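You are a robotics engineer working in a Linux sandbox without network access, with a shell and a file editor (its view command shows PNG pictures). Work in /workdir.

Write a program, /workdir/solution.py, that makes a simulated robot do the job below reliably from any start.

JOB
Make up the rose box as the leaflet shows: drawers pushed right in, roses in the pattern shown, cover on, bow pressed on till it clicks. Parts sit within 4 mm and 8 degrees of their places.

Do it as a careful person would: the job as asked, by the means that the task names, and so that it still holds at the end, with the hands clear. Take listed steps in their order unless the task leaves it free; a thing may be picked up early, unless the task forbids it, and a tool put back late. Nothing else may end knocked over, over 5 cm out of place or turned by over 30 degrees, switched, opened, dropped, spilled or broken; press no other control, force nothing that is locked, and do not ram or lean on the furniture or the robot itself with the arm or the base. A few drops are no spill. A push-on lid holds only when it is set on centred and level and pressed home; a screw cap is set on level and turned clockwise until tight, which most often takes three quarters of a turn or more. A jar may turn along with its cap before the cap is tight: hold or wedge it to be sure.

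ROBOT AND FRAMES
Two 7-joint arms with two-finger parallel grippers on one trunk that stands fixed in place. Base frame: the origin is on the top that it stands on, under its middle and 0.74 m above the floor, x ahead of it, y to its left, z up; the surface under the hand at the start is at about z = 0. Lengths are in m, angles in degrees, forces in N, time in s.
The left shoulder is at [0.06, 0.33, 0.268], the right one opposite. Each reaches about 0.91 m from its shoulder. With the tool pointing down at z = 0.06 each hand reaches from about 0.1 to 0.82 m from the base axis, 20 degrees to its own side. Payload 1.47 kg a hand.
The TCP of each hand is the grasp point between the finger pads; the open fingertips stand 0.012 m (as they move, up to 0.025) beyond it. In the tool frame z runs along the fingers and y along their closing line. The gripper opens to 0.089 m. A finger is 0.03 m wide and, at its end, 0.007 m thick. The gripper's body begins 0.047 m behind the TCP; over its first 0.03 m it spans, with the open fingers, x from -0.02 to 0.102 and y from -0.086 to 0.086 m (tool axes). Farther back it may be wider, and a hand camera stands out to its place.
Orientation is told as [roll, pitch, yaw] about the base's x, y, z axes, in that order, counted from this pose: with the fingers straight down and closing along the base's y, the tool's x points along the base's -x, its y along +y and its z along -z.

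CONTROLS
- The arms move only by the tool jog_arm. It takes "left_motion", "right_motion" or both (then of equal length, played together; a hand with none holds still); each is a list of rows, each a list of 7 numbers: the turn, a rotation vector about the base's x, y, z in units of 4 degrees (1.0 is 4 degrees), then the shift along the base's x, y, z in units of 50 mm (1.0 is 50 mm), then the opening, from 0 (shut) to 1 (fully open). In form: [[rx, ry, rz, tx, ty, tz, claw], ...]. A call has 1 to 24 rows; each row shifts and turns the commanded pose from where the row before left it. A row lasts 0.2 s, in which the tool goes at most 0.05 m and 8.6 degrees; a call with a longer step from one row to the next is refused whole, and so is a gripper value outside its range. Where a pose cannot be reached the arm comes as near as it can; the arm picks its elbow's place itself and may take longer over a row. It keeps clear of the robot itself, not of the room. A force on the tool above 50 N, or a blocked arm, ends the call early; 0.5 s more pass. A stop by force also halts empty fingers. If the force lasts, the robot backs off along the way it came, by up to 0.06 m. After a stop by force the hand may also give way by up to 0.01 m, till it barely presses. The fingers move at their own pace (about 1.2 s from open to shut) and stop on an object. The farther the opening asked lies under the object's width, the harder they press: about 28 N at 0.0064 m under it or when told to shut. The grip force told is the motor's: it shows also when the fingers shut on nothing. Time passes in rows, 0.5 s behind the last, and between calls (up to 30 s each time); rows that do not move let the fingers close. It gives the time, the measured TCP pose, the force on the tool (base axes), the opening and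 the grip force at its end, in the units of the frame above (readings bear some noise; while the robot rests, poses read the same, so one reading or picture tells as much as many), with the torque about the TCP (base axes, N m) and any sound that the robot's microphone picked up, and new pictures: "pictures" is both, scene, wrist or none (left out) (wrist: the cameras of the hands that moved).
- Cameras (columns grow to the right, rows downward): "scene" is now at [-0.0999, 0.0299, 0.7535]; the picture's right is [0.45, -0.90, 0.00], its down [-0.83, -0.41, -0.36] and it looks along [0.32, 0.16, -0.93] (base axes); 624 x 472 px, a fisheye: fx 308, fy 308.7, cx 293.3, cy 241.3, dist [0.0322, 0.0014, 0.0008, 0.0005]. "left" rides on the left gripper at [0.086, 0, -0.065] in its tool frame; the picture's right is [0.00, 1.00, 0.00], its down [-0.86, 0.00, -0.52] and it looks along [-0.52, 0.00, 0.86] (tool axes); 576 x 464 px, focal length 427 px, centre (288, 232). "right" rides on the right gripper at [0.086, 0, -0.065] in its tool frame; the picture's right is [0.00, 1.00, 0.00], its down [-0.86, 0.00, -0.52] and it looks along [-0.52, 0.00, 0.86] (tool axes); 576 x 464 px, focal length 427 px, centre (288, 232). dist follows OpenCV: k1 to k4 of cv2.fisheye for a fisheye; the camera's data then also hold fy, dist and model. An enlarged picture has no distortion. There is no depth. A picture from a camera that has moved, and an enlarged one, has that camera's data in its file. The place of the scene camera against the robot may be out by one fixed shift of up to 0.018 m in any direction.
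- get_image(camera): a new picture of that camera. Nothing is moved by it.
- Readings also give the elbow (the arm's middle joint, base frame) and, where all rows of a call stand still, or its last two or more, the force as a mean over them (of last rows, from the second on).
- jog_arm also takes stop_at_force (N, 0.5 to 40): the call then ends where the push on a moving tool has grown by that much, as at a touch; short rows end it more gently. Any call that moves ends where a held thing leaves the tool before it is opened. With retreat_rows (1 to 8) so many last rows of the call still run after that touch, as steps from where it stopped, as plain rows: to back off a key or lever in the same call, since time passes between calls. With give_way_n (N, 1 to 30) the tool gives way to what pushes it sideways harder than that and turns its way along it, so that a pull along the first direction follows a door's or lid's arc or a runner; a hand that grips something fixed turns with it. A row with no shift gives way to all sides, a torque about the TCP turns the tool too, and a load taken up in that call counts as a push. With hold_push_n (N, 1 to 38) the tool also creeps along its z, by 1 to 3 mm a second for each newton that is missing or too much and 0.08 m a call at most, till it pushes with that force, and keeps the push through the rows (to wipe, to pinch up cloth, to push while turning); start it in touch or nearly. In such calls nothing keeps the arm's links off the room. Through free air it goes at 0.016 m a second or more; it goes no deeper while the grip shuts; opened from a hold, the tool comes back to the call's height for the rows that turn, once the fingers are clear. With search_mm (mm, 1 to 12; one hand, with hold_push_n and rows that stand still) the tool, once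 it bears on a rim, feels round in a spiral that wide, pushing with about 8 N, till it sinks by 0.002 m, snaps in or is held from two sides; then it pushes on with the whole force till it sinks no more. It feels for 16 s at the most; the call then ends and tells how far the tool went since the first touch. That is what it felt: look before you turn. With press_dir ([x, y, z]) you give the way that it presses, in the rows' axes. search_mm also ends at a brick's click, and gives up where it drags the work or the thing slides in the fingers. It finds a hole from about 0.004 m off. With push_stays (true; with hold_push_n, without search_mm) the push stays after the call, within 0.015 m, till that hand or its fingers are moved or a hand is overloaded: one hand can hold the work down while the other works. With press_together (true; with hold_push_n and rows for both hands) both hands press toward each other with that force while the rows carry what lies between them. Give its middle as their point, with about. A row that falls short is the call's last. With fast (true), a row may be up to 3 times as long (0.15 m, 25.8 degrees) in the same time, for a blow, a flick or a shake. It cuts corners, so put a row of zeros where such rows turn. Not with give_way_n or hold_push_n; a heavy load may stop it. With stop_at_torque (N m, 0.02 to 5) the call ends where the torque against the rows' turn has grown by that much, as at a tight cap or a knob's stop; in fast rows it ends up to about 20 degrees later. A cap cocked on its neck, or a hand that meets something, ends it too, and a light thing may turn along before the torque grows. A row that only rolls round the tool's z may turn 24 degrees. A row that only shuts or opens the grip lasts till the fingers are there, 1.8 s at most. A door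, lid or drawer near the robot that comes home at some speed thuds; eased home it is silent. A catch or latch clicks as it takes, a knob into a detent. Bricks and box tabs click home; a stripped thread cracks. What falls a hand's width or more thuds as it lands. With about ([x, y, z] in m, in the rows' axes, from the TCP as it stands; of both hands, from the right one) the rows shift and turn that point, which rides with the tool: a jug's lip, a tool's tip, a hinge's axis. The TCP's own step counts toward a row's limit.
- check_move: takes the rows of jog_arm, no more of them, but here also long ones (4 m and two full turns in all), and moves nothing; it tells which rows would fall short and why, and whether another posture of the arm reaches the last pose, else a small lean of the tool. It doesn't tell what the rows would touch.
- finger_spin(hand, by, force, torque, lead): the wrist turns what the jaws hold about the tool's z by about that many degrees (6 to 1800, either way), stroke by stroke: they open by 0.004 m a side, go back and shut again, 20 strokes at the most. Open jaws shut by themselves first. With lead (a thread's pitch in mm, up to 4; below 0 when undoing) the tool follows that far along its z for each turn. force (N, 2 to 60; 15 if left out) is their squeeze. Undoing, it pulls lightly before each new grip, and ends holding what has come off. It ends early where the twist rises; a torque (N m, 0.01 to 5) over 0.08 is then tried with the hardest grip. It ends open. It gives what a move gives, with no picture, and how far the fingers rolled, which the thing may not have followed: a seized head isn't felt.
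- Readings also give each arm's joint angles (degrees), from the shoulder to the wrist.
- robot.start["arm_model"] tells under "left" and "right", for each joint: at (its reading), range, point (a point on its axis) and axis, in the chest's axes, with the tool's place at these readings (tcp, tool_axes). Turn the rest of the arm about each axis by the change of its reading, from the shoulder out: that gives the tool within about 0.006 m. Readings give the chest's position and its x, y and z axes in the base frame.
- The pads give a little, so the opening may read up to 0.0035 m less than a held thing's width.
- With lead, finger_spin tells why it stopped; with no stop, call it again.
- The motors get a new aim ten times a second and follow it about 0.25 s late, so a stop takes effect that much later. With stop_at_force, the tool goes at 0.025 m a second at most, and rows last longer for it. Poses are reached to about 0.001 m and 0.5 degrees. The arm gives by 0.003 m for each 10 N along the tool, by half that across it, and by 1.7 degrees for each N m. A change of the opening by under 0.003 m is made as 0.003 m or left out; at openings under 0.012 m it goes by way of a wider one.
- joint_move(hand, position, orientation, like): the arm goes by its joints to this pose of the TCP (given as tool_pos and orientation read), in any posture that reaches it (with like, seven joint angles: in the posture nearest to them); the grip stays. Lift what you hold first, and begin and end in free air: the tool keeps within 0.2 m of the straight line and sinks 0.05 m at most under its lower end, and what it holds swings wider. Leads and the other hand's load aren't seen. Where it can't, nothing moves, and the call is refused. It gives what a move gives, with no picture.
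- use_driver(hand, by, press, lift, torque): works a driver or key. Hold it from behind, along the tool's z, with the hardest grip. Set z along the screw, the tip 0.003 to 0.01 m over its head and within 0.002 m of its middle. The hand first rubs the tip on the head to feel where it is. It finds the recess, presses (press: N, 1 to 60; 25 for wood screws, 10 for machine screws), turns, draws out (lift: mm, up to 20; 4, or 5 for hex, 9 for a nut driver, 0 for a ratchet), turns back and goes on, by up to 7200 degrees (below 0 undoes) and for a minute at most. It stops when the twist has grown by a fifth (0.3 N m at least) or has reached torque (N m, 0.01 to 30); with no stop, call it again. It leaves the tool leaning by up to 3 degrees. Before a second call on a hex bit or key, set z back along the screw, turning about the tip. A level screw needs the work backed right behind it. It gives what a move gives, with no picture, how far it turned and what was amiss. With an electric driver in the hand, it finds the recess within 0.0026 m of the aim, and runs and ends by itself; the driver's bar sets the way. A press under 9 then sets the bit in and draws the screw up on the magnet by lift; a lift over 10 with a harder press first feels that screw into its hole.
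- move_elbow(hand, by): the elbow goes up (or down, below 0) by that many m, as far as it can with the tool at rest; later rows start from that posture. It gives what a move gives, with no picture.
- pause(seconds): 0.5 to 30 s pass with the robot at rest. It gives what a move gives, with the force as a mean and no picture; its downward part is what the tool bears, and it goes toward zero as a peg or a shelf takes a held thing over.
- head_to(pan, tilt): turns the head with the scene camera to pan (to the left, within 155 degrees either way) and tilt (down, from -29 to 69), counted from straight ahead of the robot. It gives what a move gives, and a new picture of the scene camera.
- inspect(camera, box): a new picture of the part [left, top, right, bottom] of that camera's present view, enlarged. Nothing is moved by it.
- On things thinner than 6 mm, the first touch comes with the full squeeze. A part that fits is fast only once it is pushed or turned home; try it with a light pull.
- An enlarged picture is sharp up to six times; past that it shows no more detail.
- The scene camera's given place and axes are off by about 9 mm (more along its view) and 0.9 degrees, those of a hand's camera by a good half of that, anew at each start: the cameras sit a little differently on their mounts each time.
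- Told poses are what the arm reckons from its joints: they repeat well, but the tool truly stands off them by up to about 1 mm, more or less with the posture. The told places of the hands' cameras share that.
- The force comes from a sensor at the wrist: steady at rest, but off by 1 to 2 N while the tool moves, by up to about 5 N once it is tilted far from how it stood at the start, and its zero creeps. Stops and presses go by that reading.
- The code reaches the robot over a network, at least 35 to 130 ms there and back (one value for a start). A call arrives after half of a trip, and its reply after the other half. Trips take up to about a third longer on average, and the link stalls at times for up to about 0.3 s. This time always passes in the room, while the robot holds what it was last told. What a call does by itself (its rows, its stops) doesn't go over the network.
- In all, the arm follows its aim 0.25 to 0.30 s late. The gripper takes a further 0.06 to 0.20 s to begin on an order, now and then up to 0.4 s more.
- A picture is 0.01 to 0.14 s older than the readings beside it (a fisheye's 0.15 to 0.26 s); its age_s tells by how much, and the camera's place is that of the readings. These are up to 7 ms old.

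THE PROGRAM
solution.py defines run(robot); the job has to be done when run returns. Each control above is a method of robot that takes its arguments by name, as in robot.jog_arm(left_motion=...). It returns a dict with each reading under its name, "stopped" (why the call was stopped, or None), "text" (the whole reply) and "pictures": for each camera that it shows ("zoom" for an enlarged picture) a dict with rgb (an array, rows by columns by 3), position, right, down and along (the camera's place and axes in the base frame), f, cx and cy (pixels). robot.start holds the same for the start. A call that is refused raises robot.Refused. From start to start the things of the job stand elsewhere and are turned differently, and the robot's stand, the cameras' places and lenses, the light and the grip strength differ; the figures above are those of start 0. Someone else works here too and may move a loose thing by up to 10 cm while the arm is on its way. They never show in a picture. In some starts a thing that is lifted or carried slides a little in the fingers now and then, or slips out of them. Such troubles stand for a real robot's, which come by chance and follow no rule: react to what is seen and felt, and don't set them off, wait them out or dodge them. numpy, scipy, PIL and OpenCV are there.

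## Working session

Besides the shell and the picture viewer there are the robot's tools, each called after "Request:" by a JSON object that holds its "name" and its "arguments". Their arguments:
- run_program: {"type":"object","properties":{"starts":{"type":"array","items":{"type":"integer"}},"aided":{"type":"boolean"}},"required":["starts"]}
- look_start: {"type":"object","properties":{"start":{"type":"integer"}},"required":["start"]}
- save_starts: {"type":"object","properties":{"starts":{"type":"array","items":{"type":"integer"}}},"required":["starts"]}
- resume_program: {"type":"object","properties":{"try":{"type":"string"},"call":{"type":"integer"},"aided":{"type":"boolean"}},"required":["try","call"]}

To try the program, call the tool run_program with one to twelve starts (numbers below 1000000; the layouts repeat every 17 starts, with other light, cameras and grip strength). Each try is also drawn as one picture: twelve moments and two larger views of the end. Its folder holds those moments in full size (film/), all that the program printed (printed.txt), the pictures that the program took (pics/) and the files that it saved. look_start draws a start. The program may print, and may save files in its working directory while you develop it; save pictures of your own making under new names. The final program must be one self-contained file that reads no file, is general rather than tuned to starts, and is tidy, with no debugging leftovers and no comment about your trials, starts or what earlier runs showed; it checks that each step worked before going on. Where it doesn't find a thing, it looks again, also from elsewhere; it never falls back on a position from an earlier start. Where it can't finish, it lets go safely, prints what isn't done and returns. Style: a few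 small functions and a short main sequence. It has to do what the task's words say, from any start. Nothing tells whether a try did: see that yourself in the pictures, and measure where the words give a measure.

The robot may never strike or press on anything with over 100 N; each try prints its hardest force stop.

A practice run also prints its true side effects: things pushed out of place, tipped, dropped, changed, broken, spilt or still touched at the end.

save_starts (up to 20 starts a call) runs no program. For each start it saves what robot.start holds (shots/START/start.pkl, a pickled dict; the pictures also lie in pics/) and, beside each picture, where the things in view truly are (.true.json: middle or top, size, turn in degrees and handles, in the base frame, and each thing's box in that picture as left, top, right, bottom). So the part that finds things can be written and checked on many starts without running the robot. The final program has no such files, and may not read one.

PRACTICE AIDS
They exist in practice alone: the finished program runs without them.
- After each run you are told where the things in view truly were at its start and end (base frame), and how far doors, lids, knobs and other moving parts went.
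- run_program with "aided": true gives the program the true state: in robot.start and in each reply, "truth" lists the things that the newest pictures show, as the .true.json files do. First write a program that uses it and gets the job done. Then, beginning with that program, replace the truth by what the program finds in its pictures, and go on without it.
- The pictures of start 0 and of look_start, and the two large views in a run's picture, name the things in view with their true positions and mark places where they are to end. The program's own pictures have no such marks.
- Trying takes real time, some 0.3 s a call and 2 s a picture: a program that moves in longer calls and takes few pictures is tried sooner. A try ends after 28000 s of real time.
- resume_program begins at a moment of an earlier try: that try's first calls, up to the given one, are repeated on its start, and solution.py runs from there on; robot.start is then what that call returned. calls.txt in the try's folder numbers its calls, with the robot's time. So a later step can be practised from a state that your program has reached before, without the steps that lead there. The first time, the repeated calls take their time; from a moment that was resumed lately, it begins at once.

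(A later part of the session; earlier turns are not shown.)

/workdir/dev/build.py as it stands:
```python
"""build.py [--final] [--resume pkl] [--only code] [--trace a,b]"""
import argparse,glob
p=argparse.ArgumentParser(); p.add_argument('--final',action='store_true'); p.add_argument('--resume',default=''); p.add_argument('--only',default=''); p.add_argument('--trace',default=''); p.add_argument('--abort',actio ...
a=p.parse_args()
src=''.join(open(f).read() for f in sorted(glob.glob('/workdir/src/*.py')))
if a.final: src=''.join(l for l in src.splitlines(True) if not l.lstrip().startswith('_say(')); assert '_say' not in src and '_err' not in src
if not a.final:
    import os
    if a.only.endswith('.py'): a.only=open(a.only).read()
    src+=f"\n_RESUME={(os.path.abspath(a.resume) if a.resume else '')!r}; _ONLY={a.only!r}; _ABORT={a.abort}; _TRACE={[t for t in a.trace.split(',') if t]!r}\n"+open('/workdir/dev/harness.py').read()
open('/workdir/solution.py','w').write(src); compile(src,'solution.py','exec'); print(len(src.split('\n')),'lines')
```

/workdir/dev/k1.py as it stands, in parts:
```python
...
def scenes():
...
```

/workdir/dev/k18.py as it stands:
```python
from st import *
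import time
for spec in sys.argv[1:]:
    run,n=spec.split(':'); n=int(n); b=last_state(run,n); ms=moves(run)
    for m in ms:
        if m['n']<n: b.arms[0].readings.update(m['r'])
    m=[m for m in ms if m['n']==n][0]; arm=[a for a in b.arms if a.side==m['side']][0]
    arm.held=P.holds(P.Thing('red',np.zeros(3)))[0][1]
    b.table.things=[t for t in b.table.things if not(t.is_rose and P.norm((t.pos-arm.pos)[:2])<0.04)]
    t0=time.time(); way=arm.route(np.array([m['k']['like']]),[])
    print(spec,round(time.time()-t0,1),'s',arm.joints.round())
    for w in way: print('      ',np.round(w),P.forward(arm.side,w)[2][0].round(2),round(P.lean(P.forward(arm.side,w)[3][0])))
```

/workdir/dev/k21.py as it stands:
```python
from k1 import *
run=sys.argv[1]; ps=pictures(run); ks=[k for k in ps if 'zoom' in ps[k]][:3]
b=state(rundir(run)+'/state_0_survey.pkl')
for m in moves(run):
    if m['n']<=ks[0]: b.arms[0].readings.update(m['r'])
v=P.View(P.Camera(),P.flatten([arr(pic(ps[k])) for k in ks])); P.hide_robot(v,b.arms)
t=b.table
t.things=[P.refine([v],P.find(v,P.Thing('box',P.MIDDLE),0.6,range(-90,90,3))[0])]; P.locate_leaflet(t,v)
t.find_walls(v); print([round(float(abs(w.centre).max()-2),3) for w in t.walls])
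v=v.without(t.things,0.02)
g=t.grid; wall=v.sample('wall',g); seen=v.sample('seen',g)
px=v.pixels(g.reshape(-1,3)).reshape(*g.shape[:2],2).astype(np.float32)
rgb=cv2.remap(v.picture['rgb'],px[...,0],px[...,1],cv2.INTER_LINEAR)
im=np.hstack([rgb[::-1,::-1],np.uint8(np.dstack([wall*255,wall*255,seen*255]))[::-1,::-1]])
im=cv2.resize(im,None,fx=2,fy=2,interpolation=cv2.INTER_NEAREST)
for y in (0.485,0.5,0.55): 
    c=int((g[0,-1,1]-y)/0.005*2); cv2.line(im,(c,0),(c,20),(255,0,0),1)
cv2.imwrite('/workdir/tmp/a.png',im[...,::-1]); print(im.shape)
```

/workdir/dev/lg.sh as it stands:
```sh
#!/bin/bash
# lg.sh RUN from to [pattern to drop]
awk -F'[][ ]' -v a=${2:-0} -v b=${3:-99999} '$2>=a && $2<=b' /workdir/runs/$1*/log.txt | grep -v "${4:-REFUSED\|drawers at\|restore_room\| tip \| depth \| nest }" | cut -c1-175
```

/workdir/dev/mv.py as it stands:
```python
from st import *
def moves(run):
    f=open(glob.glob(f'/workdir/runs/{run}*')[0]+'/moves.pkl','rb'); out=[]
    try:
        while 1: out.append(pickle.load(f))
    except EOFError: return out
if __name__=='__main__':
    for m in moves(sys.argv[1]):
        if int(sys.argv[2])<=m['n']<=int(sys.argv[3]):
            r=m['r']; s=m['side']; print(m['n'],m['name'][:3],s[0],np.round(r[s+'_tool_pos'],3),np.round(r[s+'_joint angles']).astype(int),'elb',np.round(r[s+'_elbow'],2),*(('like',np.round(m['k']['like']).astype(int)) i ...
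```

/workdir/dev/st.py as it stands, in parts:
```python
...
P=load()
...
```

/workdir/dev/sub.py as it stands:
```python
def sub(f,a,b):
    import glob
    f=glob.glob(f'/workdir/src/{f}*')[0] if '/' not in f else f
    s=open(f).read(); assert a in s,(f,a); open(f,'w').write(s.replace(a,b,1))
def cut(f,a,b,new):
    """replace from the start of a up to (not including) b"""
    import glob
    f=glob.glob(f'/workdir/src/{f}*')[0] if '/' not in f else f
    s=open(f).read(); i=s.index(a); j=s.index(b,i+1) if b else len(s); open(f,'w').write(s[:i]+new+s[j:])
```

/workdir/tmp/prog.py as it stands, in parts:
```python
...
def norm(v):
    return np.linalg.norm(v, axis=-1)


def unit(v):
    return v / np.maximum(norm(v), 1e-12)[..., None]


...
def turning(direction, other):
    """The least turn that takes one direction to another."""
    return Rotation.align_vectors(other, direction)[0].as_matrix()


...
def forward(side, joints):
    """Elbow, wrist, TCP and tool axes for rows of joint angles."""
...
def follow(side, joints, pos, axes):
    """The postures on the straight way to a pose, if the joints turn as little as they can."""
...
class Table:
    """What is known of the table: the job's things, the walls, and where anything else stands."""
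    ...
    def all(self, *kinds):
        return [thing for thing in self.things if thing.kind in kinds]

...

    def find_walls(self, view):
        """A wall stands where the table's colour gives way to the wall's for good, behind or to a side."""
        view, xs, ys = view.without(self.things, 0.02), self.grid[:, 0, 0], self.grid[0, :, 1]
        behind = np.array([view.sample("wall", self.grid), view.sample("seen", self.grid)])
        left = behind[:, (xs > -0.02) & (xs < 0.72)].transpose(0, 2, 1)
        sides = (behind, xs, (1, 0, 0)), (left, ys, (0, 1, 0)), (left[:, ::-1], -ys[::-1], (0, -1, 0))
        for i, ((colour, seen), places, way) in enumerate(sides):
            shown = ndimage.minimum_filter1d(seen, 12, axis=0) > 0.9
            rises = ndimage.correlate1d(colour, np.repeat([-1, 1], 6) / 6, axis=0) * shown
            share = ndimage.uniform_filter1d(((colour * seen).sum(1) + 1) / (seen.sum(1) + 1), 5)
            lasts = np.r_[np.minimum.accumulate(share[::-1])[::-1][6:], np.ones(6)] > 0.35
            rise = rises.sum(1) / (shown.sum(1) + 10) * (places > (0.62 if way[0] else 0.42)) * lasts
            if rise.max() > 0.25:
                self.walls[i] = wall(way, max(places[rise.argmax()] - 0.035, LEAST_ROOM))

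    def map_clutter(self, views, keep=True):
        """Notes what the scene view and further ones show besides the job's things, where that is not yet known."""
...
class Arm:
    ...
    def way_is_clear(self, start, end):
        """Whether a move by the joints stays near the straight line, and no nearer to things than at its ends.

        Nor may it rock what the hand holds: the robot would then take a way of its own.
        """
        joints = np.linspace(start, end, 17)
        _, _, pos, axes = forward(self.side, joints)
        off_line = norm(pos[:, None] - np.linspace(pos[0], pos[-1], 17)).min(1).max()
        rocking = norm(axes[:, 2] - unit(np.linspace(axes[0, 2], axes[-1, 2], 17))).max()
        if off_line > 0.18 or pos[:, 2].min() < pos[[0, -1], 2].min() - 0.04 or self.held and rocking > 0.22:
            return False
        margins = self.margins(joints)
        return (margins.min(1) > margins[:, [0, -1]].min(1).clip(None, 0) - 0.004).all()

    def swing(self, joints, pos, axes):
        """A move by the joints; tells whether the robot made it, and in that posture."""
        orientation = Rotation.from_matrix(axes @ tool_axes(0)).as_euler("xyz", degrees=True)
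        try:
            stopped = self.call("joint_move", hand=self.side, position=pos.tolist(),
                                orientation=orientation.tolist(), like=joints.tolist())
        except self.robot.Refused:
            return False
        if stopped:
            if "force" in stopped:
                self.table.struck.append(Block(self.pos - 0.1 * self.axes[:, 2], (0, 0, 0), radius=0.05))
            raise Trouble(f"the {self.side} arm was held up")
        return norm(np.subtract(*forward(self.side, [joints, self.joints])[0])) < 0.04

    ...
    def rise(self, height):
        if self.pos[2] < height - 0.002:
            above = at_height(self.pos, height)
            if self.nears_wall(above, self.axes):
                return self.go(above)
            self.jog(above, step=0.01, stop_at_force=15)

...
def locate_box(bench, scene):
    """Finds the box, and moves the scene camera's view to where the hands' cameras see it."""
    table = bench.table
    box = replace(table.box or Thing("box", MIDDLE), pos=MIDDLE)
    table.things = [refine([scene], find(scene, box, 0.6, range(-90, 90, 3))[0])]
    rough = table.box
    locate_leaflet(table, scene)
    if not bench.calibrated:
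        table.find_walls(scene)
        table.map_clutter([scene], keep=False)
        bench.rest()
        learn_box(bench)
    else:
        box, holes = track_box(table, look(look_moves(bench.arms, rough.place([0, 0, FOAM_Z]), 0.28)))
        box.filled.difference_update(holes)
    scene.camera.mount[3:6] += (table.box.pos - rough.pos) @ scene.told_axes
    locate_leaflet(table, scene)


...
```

```bash
cd /workdir && grep -l "passed its limit" runs/0*/log.txt | tr '\n' ' '; grep -h "passed its limit" runs/0[23]*/log.txt | cut -c1-140; cd dev; python3 mv.py 037_start21 466 476; echo; grep -B4 -A1 "TROUBLE" ../runs/037_start27/log.txt ../runs/037_start33/log.txt -h | cut -c1-200
```

```text
runs/028_start9/log.txt runs/031_start7/log.txt runs/034_start16/log.txt runs/037_start26/log.txt [301 500s]    text: stopped (right hand): the force on the tool passed its limit at 63 N (the readings are from after the stop) (hand on the
[27 46s]    text: stopped (left hand): the force on the tool passed its limit at 82 N (the readings are from after the stop); the commanded 
[40 65s]    text: stopped (left hand): the force on the tool passed its limit at 86 N (the readings are from after the stop); the commanded 
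[53 78s]    text: stopped (left hand): the force on the tool passed its limit at 113 N (the readings are from after the stop); the commanded
[66 94s]    text: stopped (left hand): the force on the tool passed its limit at 56 N (the readings are from after the stop); the commanded 
[79 108s]    text: stopped (left hand): the force on the tool passed its limit at 83 N (the readings are from after the stop); the commanded
[92 122s]    text: stopped (left hand): the force on the tool passed its limit at 93 N (the readings are from after the stop); the commanded
[105 136s]    text: stopped (left hand): the force on the tool passed its limit at 97 N (the readings are from after the stop); the commande
[835 1424s]    text: stopped (right hand): the force on the tool passed its limit at 203 N (the readings are from after the stop); the comma
[416 691s]    text: stopped in row 7 (left hand): the force on the tool passed its limit at 50 N (the readings are from after the stop); the
467 joi l [0.437 0.171 0.197] [ 26 -10  -2 134  -4  56  62] elb [0.06 0.33 0.57] like [ 24 -11   0 134  -3  55  62] 
469 joi l [0.416 0.535 0.41 ] [ -20  -12   -9   99   -2   92 -133] elb [0.05 0.34 0.57] like [ -23  -11   -6   99   -1   92 -134] 
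470 joi r [ 0.319 -0.5    0.23 ] [-25 -28 -32 146  26  71 -99] elb [-0.04 -0.31  0.55] like [-26 -28 -31 146  27  71 -99] 
471 joi r [ 0.392 -0.414  0.17 ] [-27 -32   3 162  42  40 -85] elb [-0.04 -0.28  0.54] like [-26 -32   2 162  41  39 -84] 
473 jog r [ 0.392 -0.414  0.2  ] [-29 -36   3 159  37  46 -80] elb [-0.05 -0.26  0.54] [-0.5  0.   0.1] 0.0887 
474 joi r [ 0.415 -0.535  0.41 ] [-30 -11   0  99   0  92 -90] elb [ 0.06 -0.33  0.57] like [-30 -11   0  99   0  92 -90] 
475 joi l [0.416 0.535 0.41 ] [ -20  -11   -9   99   -2   92 -133] elb [0.05 0.33 0.57] like [ -23  -11   -6   99   -1   92 -134] 

[175 320s] drawers at [0.1, 0.7]
[175 320s] plan purple(0.102,0.132,0.046 y0 s0.88)<-0.6,0.4 t0> right 2 2.9 165
[179 330s]    text: heard: thud
[180 330s] hover purple(0.102,0.132,0.046 y0 s0.80)<-0.7,0.2 t0> [ 0.0012 -0.018   0.    ] 0.0
[180 330s] TROUBLE a purple rose is not where it was | hover:1491 < take:1496 < fetch:2053
[209 376s] surveyed walls [0.71, 0.48, 2.0] missing {} real 324s
--
[434 696s] drawers at [0.1]
[434 696s] plan cover(0.269,-0.332,0.000 y-0 s0.53)<-0.2,-0.6 -0.4> left 14 2.5 180
[441 707s] hover cover(0.269,-0.331,0.000 y-0 s0.34)<-0.0,0.5 0.0> [0.0022 0.0004 0.    ] 0.82
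[448 718s] check_box 0.0283 0.38
[448 718s] TROUBLE the box is not where it was | check_box:1663 < put_cover:1812 < fit:2030 < fetch:2053
[461 734s] surveyed walls [0.71, 0.48, 2.0] missing {} real 688s
--
[341 586s] == fetch [9] real 590 cpu 110
[341 586s] drawers at [0.7, 0.2]
[341 586s] plan red(0.490,-0.110,0.020 y90 t100 s0.00)<1.0,-1.4 t101> right 9 4.4 140
[346 593s] hover red(0.495,-0.100,0.019 y-80 t80 s0.90)<0.7,-0.7 t80> [-0.0002 -0.0004  0.    ] 0.82
[350 599s] TROUBLE the fingers met something above a red rose | take:1505 < fetch:2053 < complete:2075
[373 636s] surveyed walls [0.71, 0.48, 2.0] missing {} real 635s
```

```bash
cd /workdir/dev; python3 mv.py 037_start27 174 182; bash lg.sh 037_start27 180 235 | head -12; python3 mv.py 037_start33 345 352;  bash lg.sh 037_start33 350 400 | head; cat ps.py; python3 ps.py 037_start27 3 420 177 180 208 2>&1 | tail -1
```

```text
174 joi r [ 0.227 -0.076  0.225] [ 58 -41 -18 156  20  58 -86] elb [-0.01 -0.47  0.52] like [ 58 -41 -18 157  19  58 -86] 
176 joi r [0.209 0.126 0.231] [  0   3  73 116  -3  62  81] elb [ 0.09 -0.28  0.56] like [ -3   4  76 116  -4  62  82] 
177 joi r [0.117 0.124 0.153] [  6  17  80 126 -21  53 128] elb [ 0.15 -0.27  0.55] like [  6  16  80 126 -20  53 128] 
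179 jog r [0.107 0.13  0.105] [  3  28  77 133 -21  37 124] elb [ 0.2  -0.27  0.52] [0.6 0.5 0.1] 0.0888 
181 jog r [0.108 0.129 0.2  ] [-15  26  99 127 -16  52 123] elb [ 0.19 -0.31  0.54] [ 0.7  0.9 -0.1] 0.0888 
182 joi r [0.344 0.032 0.227] [-18  15  71 109  -4  74  16] elb [ 0.16 -0.31  0.55] like [-19  16  72 109  -4  74  17] 
[180 330s] hover purple(0.102,0.132,0.046 y0 s0.80)<-0.7,0.2 t0> [ 0.0012 -0.018   0.    ] 0.0
[180 330s] TROUBLE a purple rose is not where it was | hover:1491 < take:1496 < fetch:2053
[209 376s] surveyed walls [0.71, 0.48, 2.0] missing {} real 324s
[209 376s] == fetch [0 1 2 3] real 324 cpu 28
[209 376s] plan purple(0.167,0.183,0.019 y4 t80 s0.74)<-0.7,-0.3 t80> left 2 5.4 140
[213 383s] hover purple(0.166,0.184,0.019 y8 t80 s0.74)<-1.0,-0.3 t80> [0.0008 0.0002 0.    ] 0.82
[227 405s] planted 0.6 0.94
[227 405s] == fetch [0 1 3] real 353 cpu 30
[227 405s] plan red(0.321,0.316,0.046 y0 s0.78)<-1.3,1.5 t0> left 0 2.1 180
[232 411s] hover red(0.321,0.314,0.046 y0 s0.76)<-0.7,-0.3 t0> [ 0.0002 -0.0002  0.    ] 0.72
345 jog r [ 0.502 -0.116  0.069] [   0   34    4  110   57   74 -145] elb [ 0.27 -0.32  0.48] [-0.7  0.   1.7] 0.0889 
347 jog r [ 0.502 -0.116  0.069] [   0   34    4  110   57   74 -145] elb [ 0.27 -0.33  0.48] [0.  0.3 0.3] 0.0499 
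348 jog r [ 0.502 -0.116  0.043] [   0   38    4  109   57   73 -147] elb [ 0.28 -0.33  0.47] [0.3 0.2 0.1] 0.0499 STOP
349 jog r [ 0.502 -0.116  0.039] [   0   38    4  109   57   72 -147] elb [ 0.28 -0.33  0.46] [0.1 0.3 0.4] 0.0499 STOP
350 jog r [ 0.502 -0.116  0.039] [   0   38    4  110   57   72 -148] elb [ 0.28 -0.33  0.46] [-1.2 -0.1  2.2] 0.0499 STOP
351 jog r [ 0.501 -0.116  0.201] [  -2   19    5  110   54   84 -133] elb [ 0.21 -0.33  0.53] [0.2 0.  0.3] 0.0499 
352 jog r [ 0.501 -0.116  0.201] [  -2   20    5  110   54   84 -133] elb [ 0.21 -0.33  0.53] [0.3 0.3 0.3] 0.0889 
[350 599s] TROUBLE the fingers met something above a red rose | take:1505 < fetch:2053 < complete:2075
[373 636s] surveyed walls [0.71, 0.48, 2.0] missing {} real 635s
[373 636s] == fetch [9] real 635 cpu 116
[373 636s] plan red(0.495,-0.101,0.019 y-80 t80 s0.87)<0.5,-1.9 t80> right 9 3.9 140
[377 643s] hover red(0.495,-0.101,0.019 y-80 t80 s0.89)<0.7,-1.5 t80> [-0.0003 -0.0004  0.    ] 0.87
[390 664s] planted 0.9 0.94
[390 664s] == fetch [14] real 667 cpu 117
[390 664s] plan cover(0.311,-0.315,0.000 y-0 s0.61)<-0.1,-0.9 -0.4> right 14 1.8 180
[397 673s] hover cover(0.311,-0.315,0.000 y-0 s0.43)<0.1,-1.3 0.0> [0.0006 0.0011 0.    ] 0.83
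"""ps.py RUN cols width n..."""
from st import *
ps=pictures(sys.argv[1]); ks=[max(k for k in ps if k<=int(n)) for n in sys.argv[4:]]
show([pic(ps[k])['rgb'] for k in ks],int(sys.argv[2]),int(sys.argv[3]),ks)
```

View /workdir/tmp/a.png

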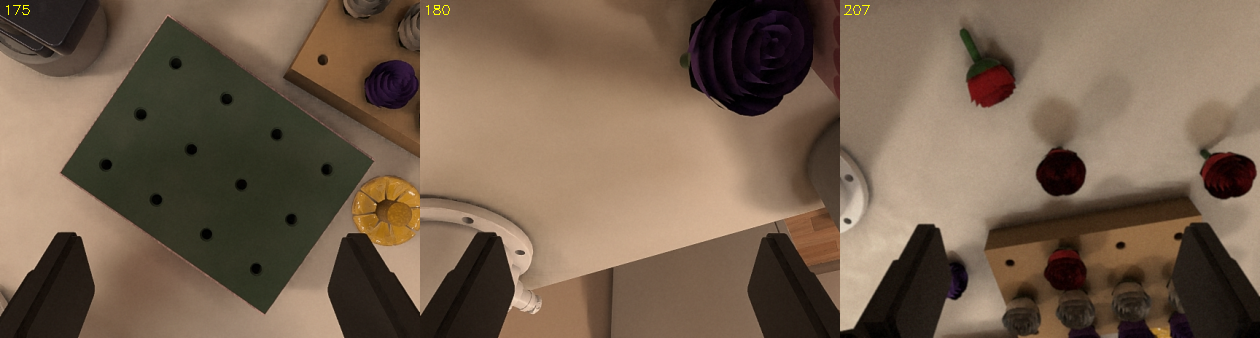

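```bash
cd /workdir/dev && cat > ed.py <<'EOF'
from sub import *
cut('20','''        """Whether a move by the joints stays near''','''    def swing(''','''        """Whether a move by the joints stays near the straight line, and no nearer to things than at its ends."""
        def keeps_distance(joints):
            margins = self.margins(joints)
            return (margins.min(1) > margins[:, [0, -1]].min(1).clip(None, 0) - 0.004).all()

        joints = np.linspace(start, end, 17)
        _, _, pos, axes = forward(self.side, joints)
        off_line = norm(pos[:, None] - np.linspace(pos[0], pos[-1], 17)).min(1).max()
        if off_line > 0.18 or pos[:, 2].min() < pos[[0, -1], 2].min() - 0.04 or not keeps_distance(joints):
            return False
        ups = unit(np.linspace(axes[0, 2], axes[-1, 2], 17))  # with a load, the robot tilts the tool evenly instead
        rocking = norm(axes[:, 2] - ups).max()
        if not self.held or rocking < 0.02:
            return True
        return rocking < 0.25 and keeps_distance([follow(self.side, posture, place, frame @ turning(up, frame[2]))[-1]
                                                  for posture, place, frame, up in zip(joints, pos, axes, ups)])

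''')
sub('17','''    def find_walls(self, view):''','''    def find_walls(self, view, margin):''')
sub('17','places[rise.argmax()] - 0.035','places[rise.argmax()] - margin')
sub('30','''        table.find_walls(scene)
        table.map_clutter([scene], keep=False)''','''        table.find_walls(scene, 0.075)
        table.map_clutter([scene], keep=False)''')
sub('30','''        table.find_walls(scene)
    table.map_clutter(views)''','''        table.find_walls(scene, 0.04)
    table.map_clutter(views)''')
EOF
python3 ed.py && python3 build.py --abort && sed -i 's/find_walls(v)/find_walls(v,0.04)/' k1.py k9.py k21.py && python3 k18.py 037_start17:261 036_start16:356 035_start8:388 029_start9:603 034_start16:430; cat > k22.py <<'EOF'
from k1 import *
out=[]
for run,b,v in scenes():
    t=P.Table(); t.things=b.table.all('box','leaflet'); P.LEAST_ROOM=0; t.find_walls(v,0)
    out.append((int(run.split('start')[1])%17,[round(float(abs(w.centre).max()-2),3) for w in t.walls][:2]))
for L in range(17): print(L,*[w[1] for l,w in out if l==L])
EOF
python3 k22.py
```

```text
2256 lines
037_start17:261 0.2 s [ 22. -32.  23. 170. -27.  74. 142.]
       [ 25.  -8.  41. 142. -27.  73.  84.] [0.27 0.12 0.15] 41
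       [ 44. -24.  23. 151. -12.  78.  58.] [0.21 0.16 0.16] 33
036_start16:356 0.1 s [ 47.  24. -22. 119. -49.  74. 139.]
       [ 74.  16. -25. 113. -28.  77.  38.] [0.42 0.08 0.17] 41
       [108.  -7. -49. 125.  -6.  59. -58.] [ 0.3  -0.04  0.21] 0
035_start8:388 0.1 s [ -42.  -38.  -41.  155.   -7.   82. -143.]
       [-27. -68. -32. 156. -18.  86. -40.] [0.16 0.51 0.24] 12
       [ 37. -68.  -5. 166.  -4.  82. 134.] [0.21 0.24 0.21] 0
029_start9:603 0.1 s [  19.   35.    2.   94.   48.   76. -130.]
       [ -9.   6.  17. 100.  10.  73. -41.] [0.56 0.22 0.3 ] 12
       [  8.   7.  52. 115.  -6.  61. 118.] [ 0.31 -0.09  0.21] 0
034_start16:430 0.1 s [ 51.  24.  -8.  89. -26.  94. 135.]
       [ 54.  23.  12.  92. -17. 104.  53.] [0.3  0.02 0.21] 41
       [ 43.  15.  32. 120. -17.  99.  -6.] [ 0.19 -0.07  0.15] 51
0 0.5 0.5 0.5 0.5 0.5
1 0.495 0.495
2 0.5
3 0.495 0.5 0.495
4 0.695 0.695 0.695 0.695
5 0.895
6 0.495 0.495 0.495 0.495
7 0.885 0.895 0.895
8 0.895 0.895 0.895
9 0.5 0.5 0.5 0.5 0.5
10 0.495 0.495
11 0.495
12 0.495 0.495
13 0.495
14 0.495 0.495 0.495
15 0.795
16 0.495 0.495 0.495
```

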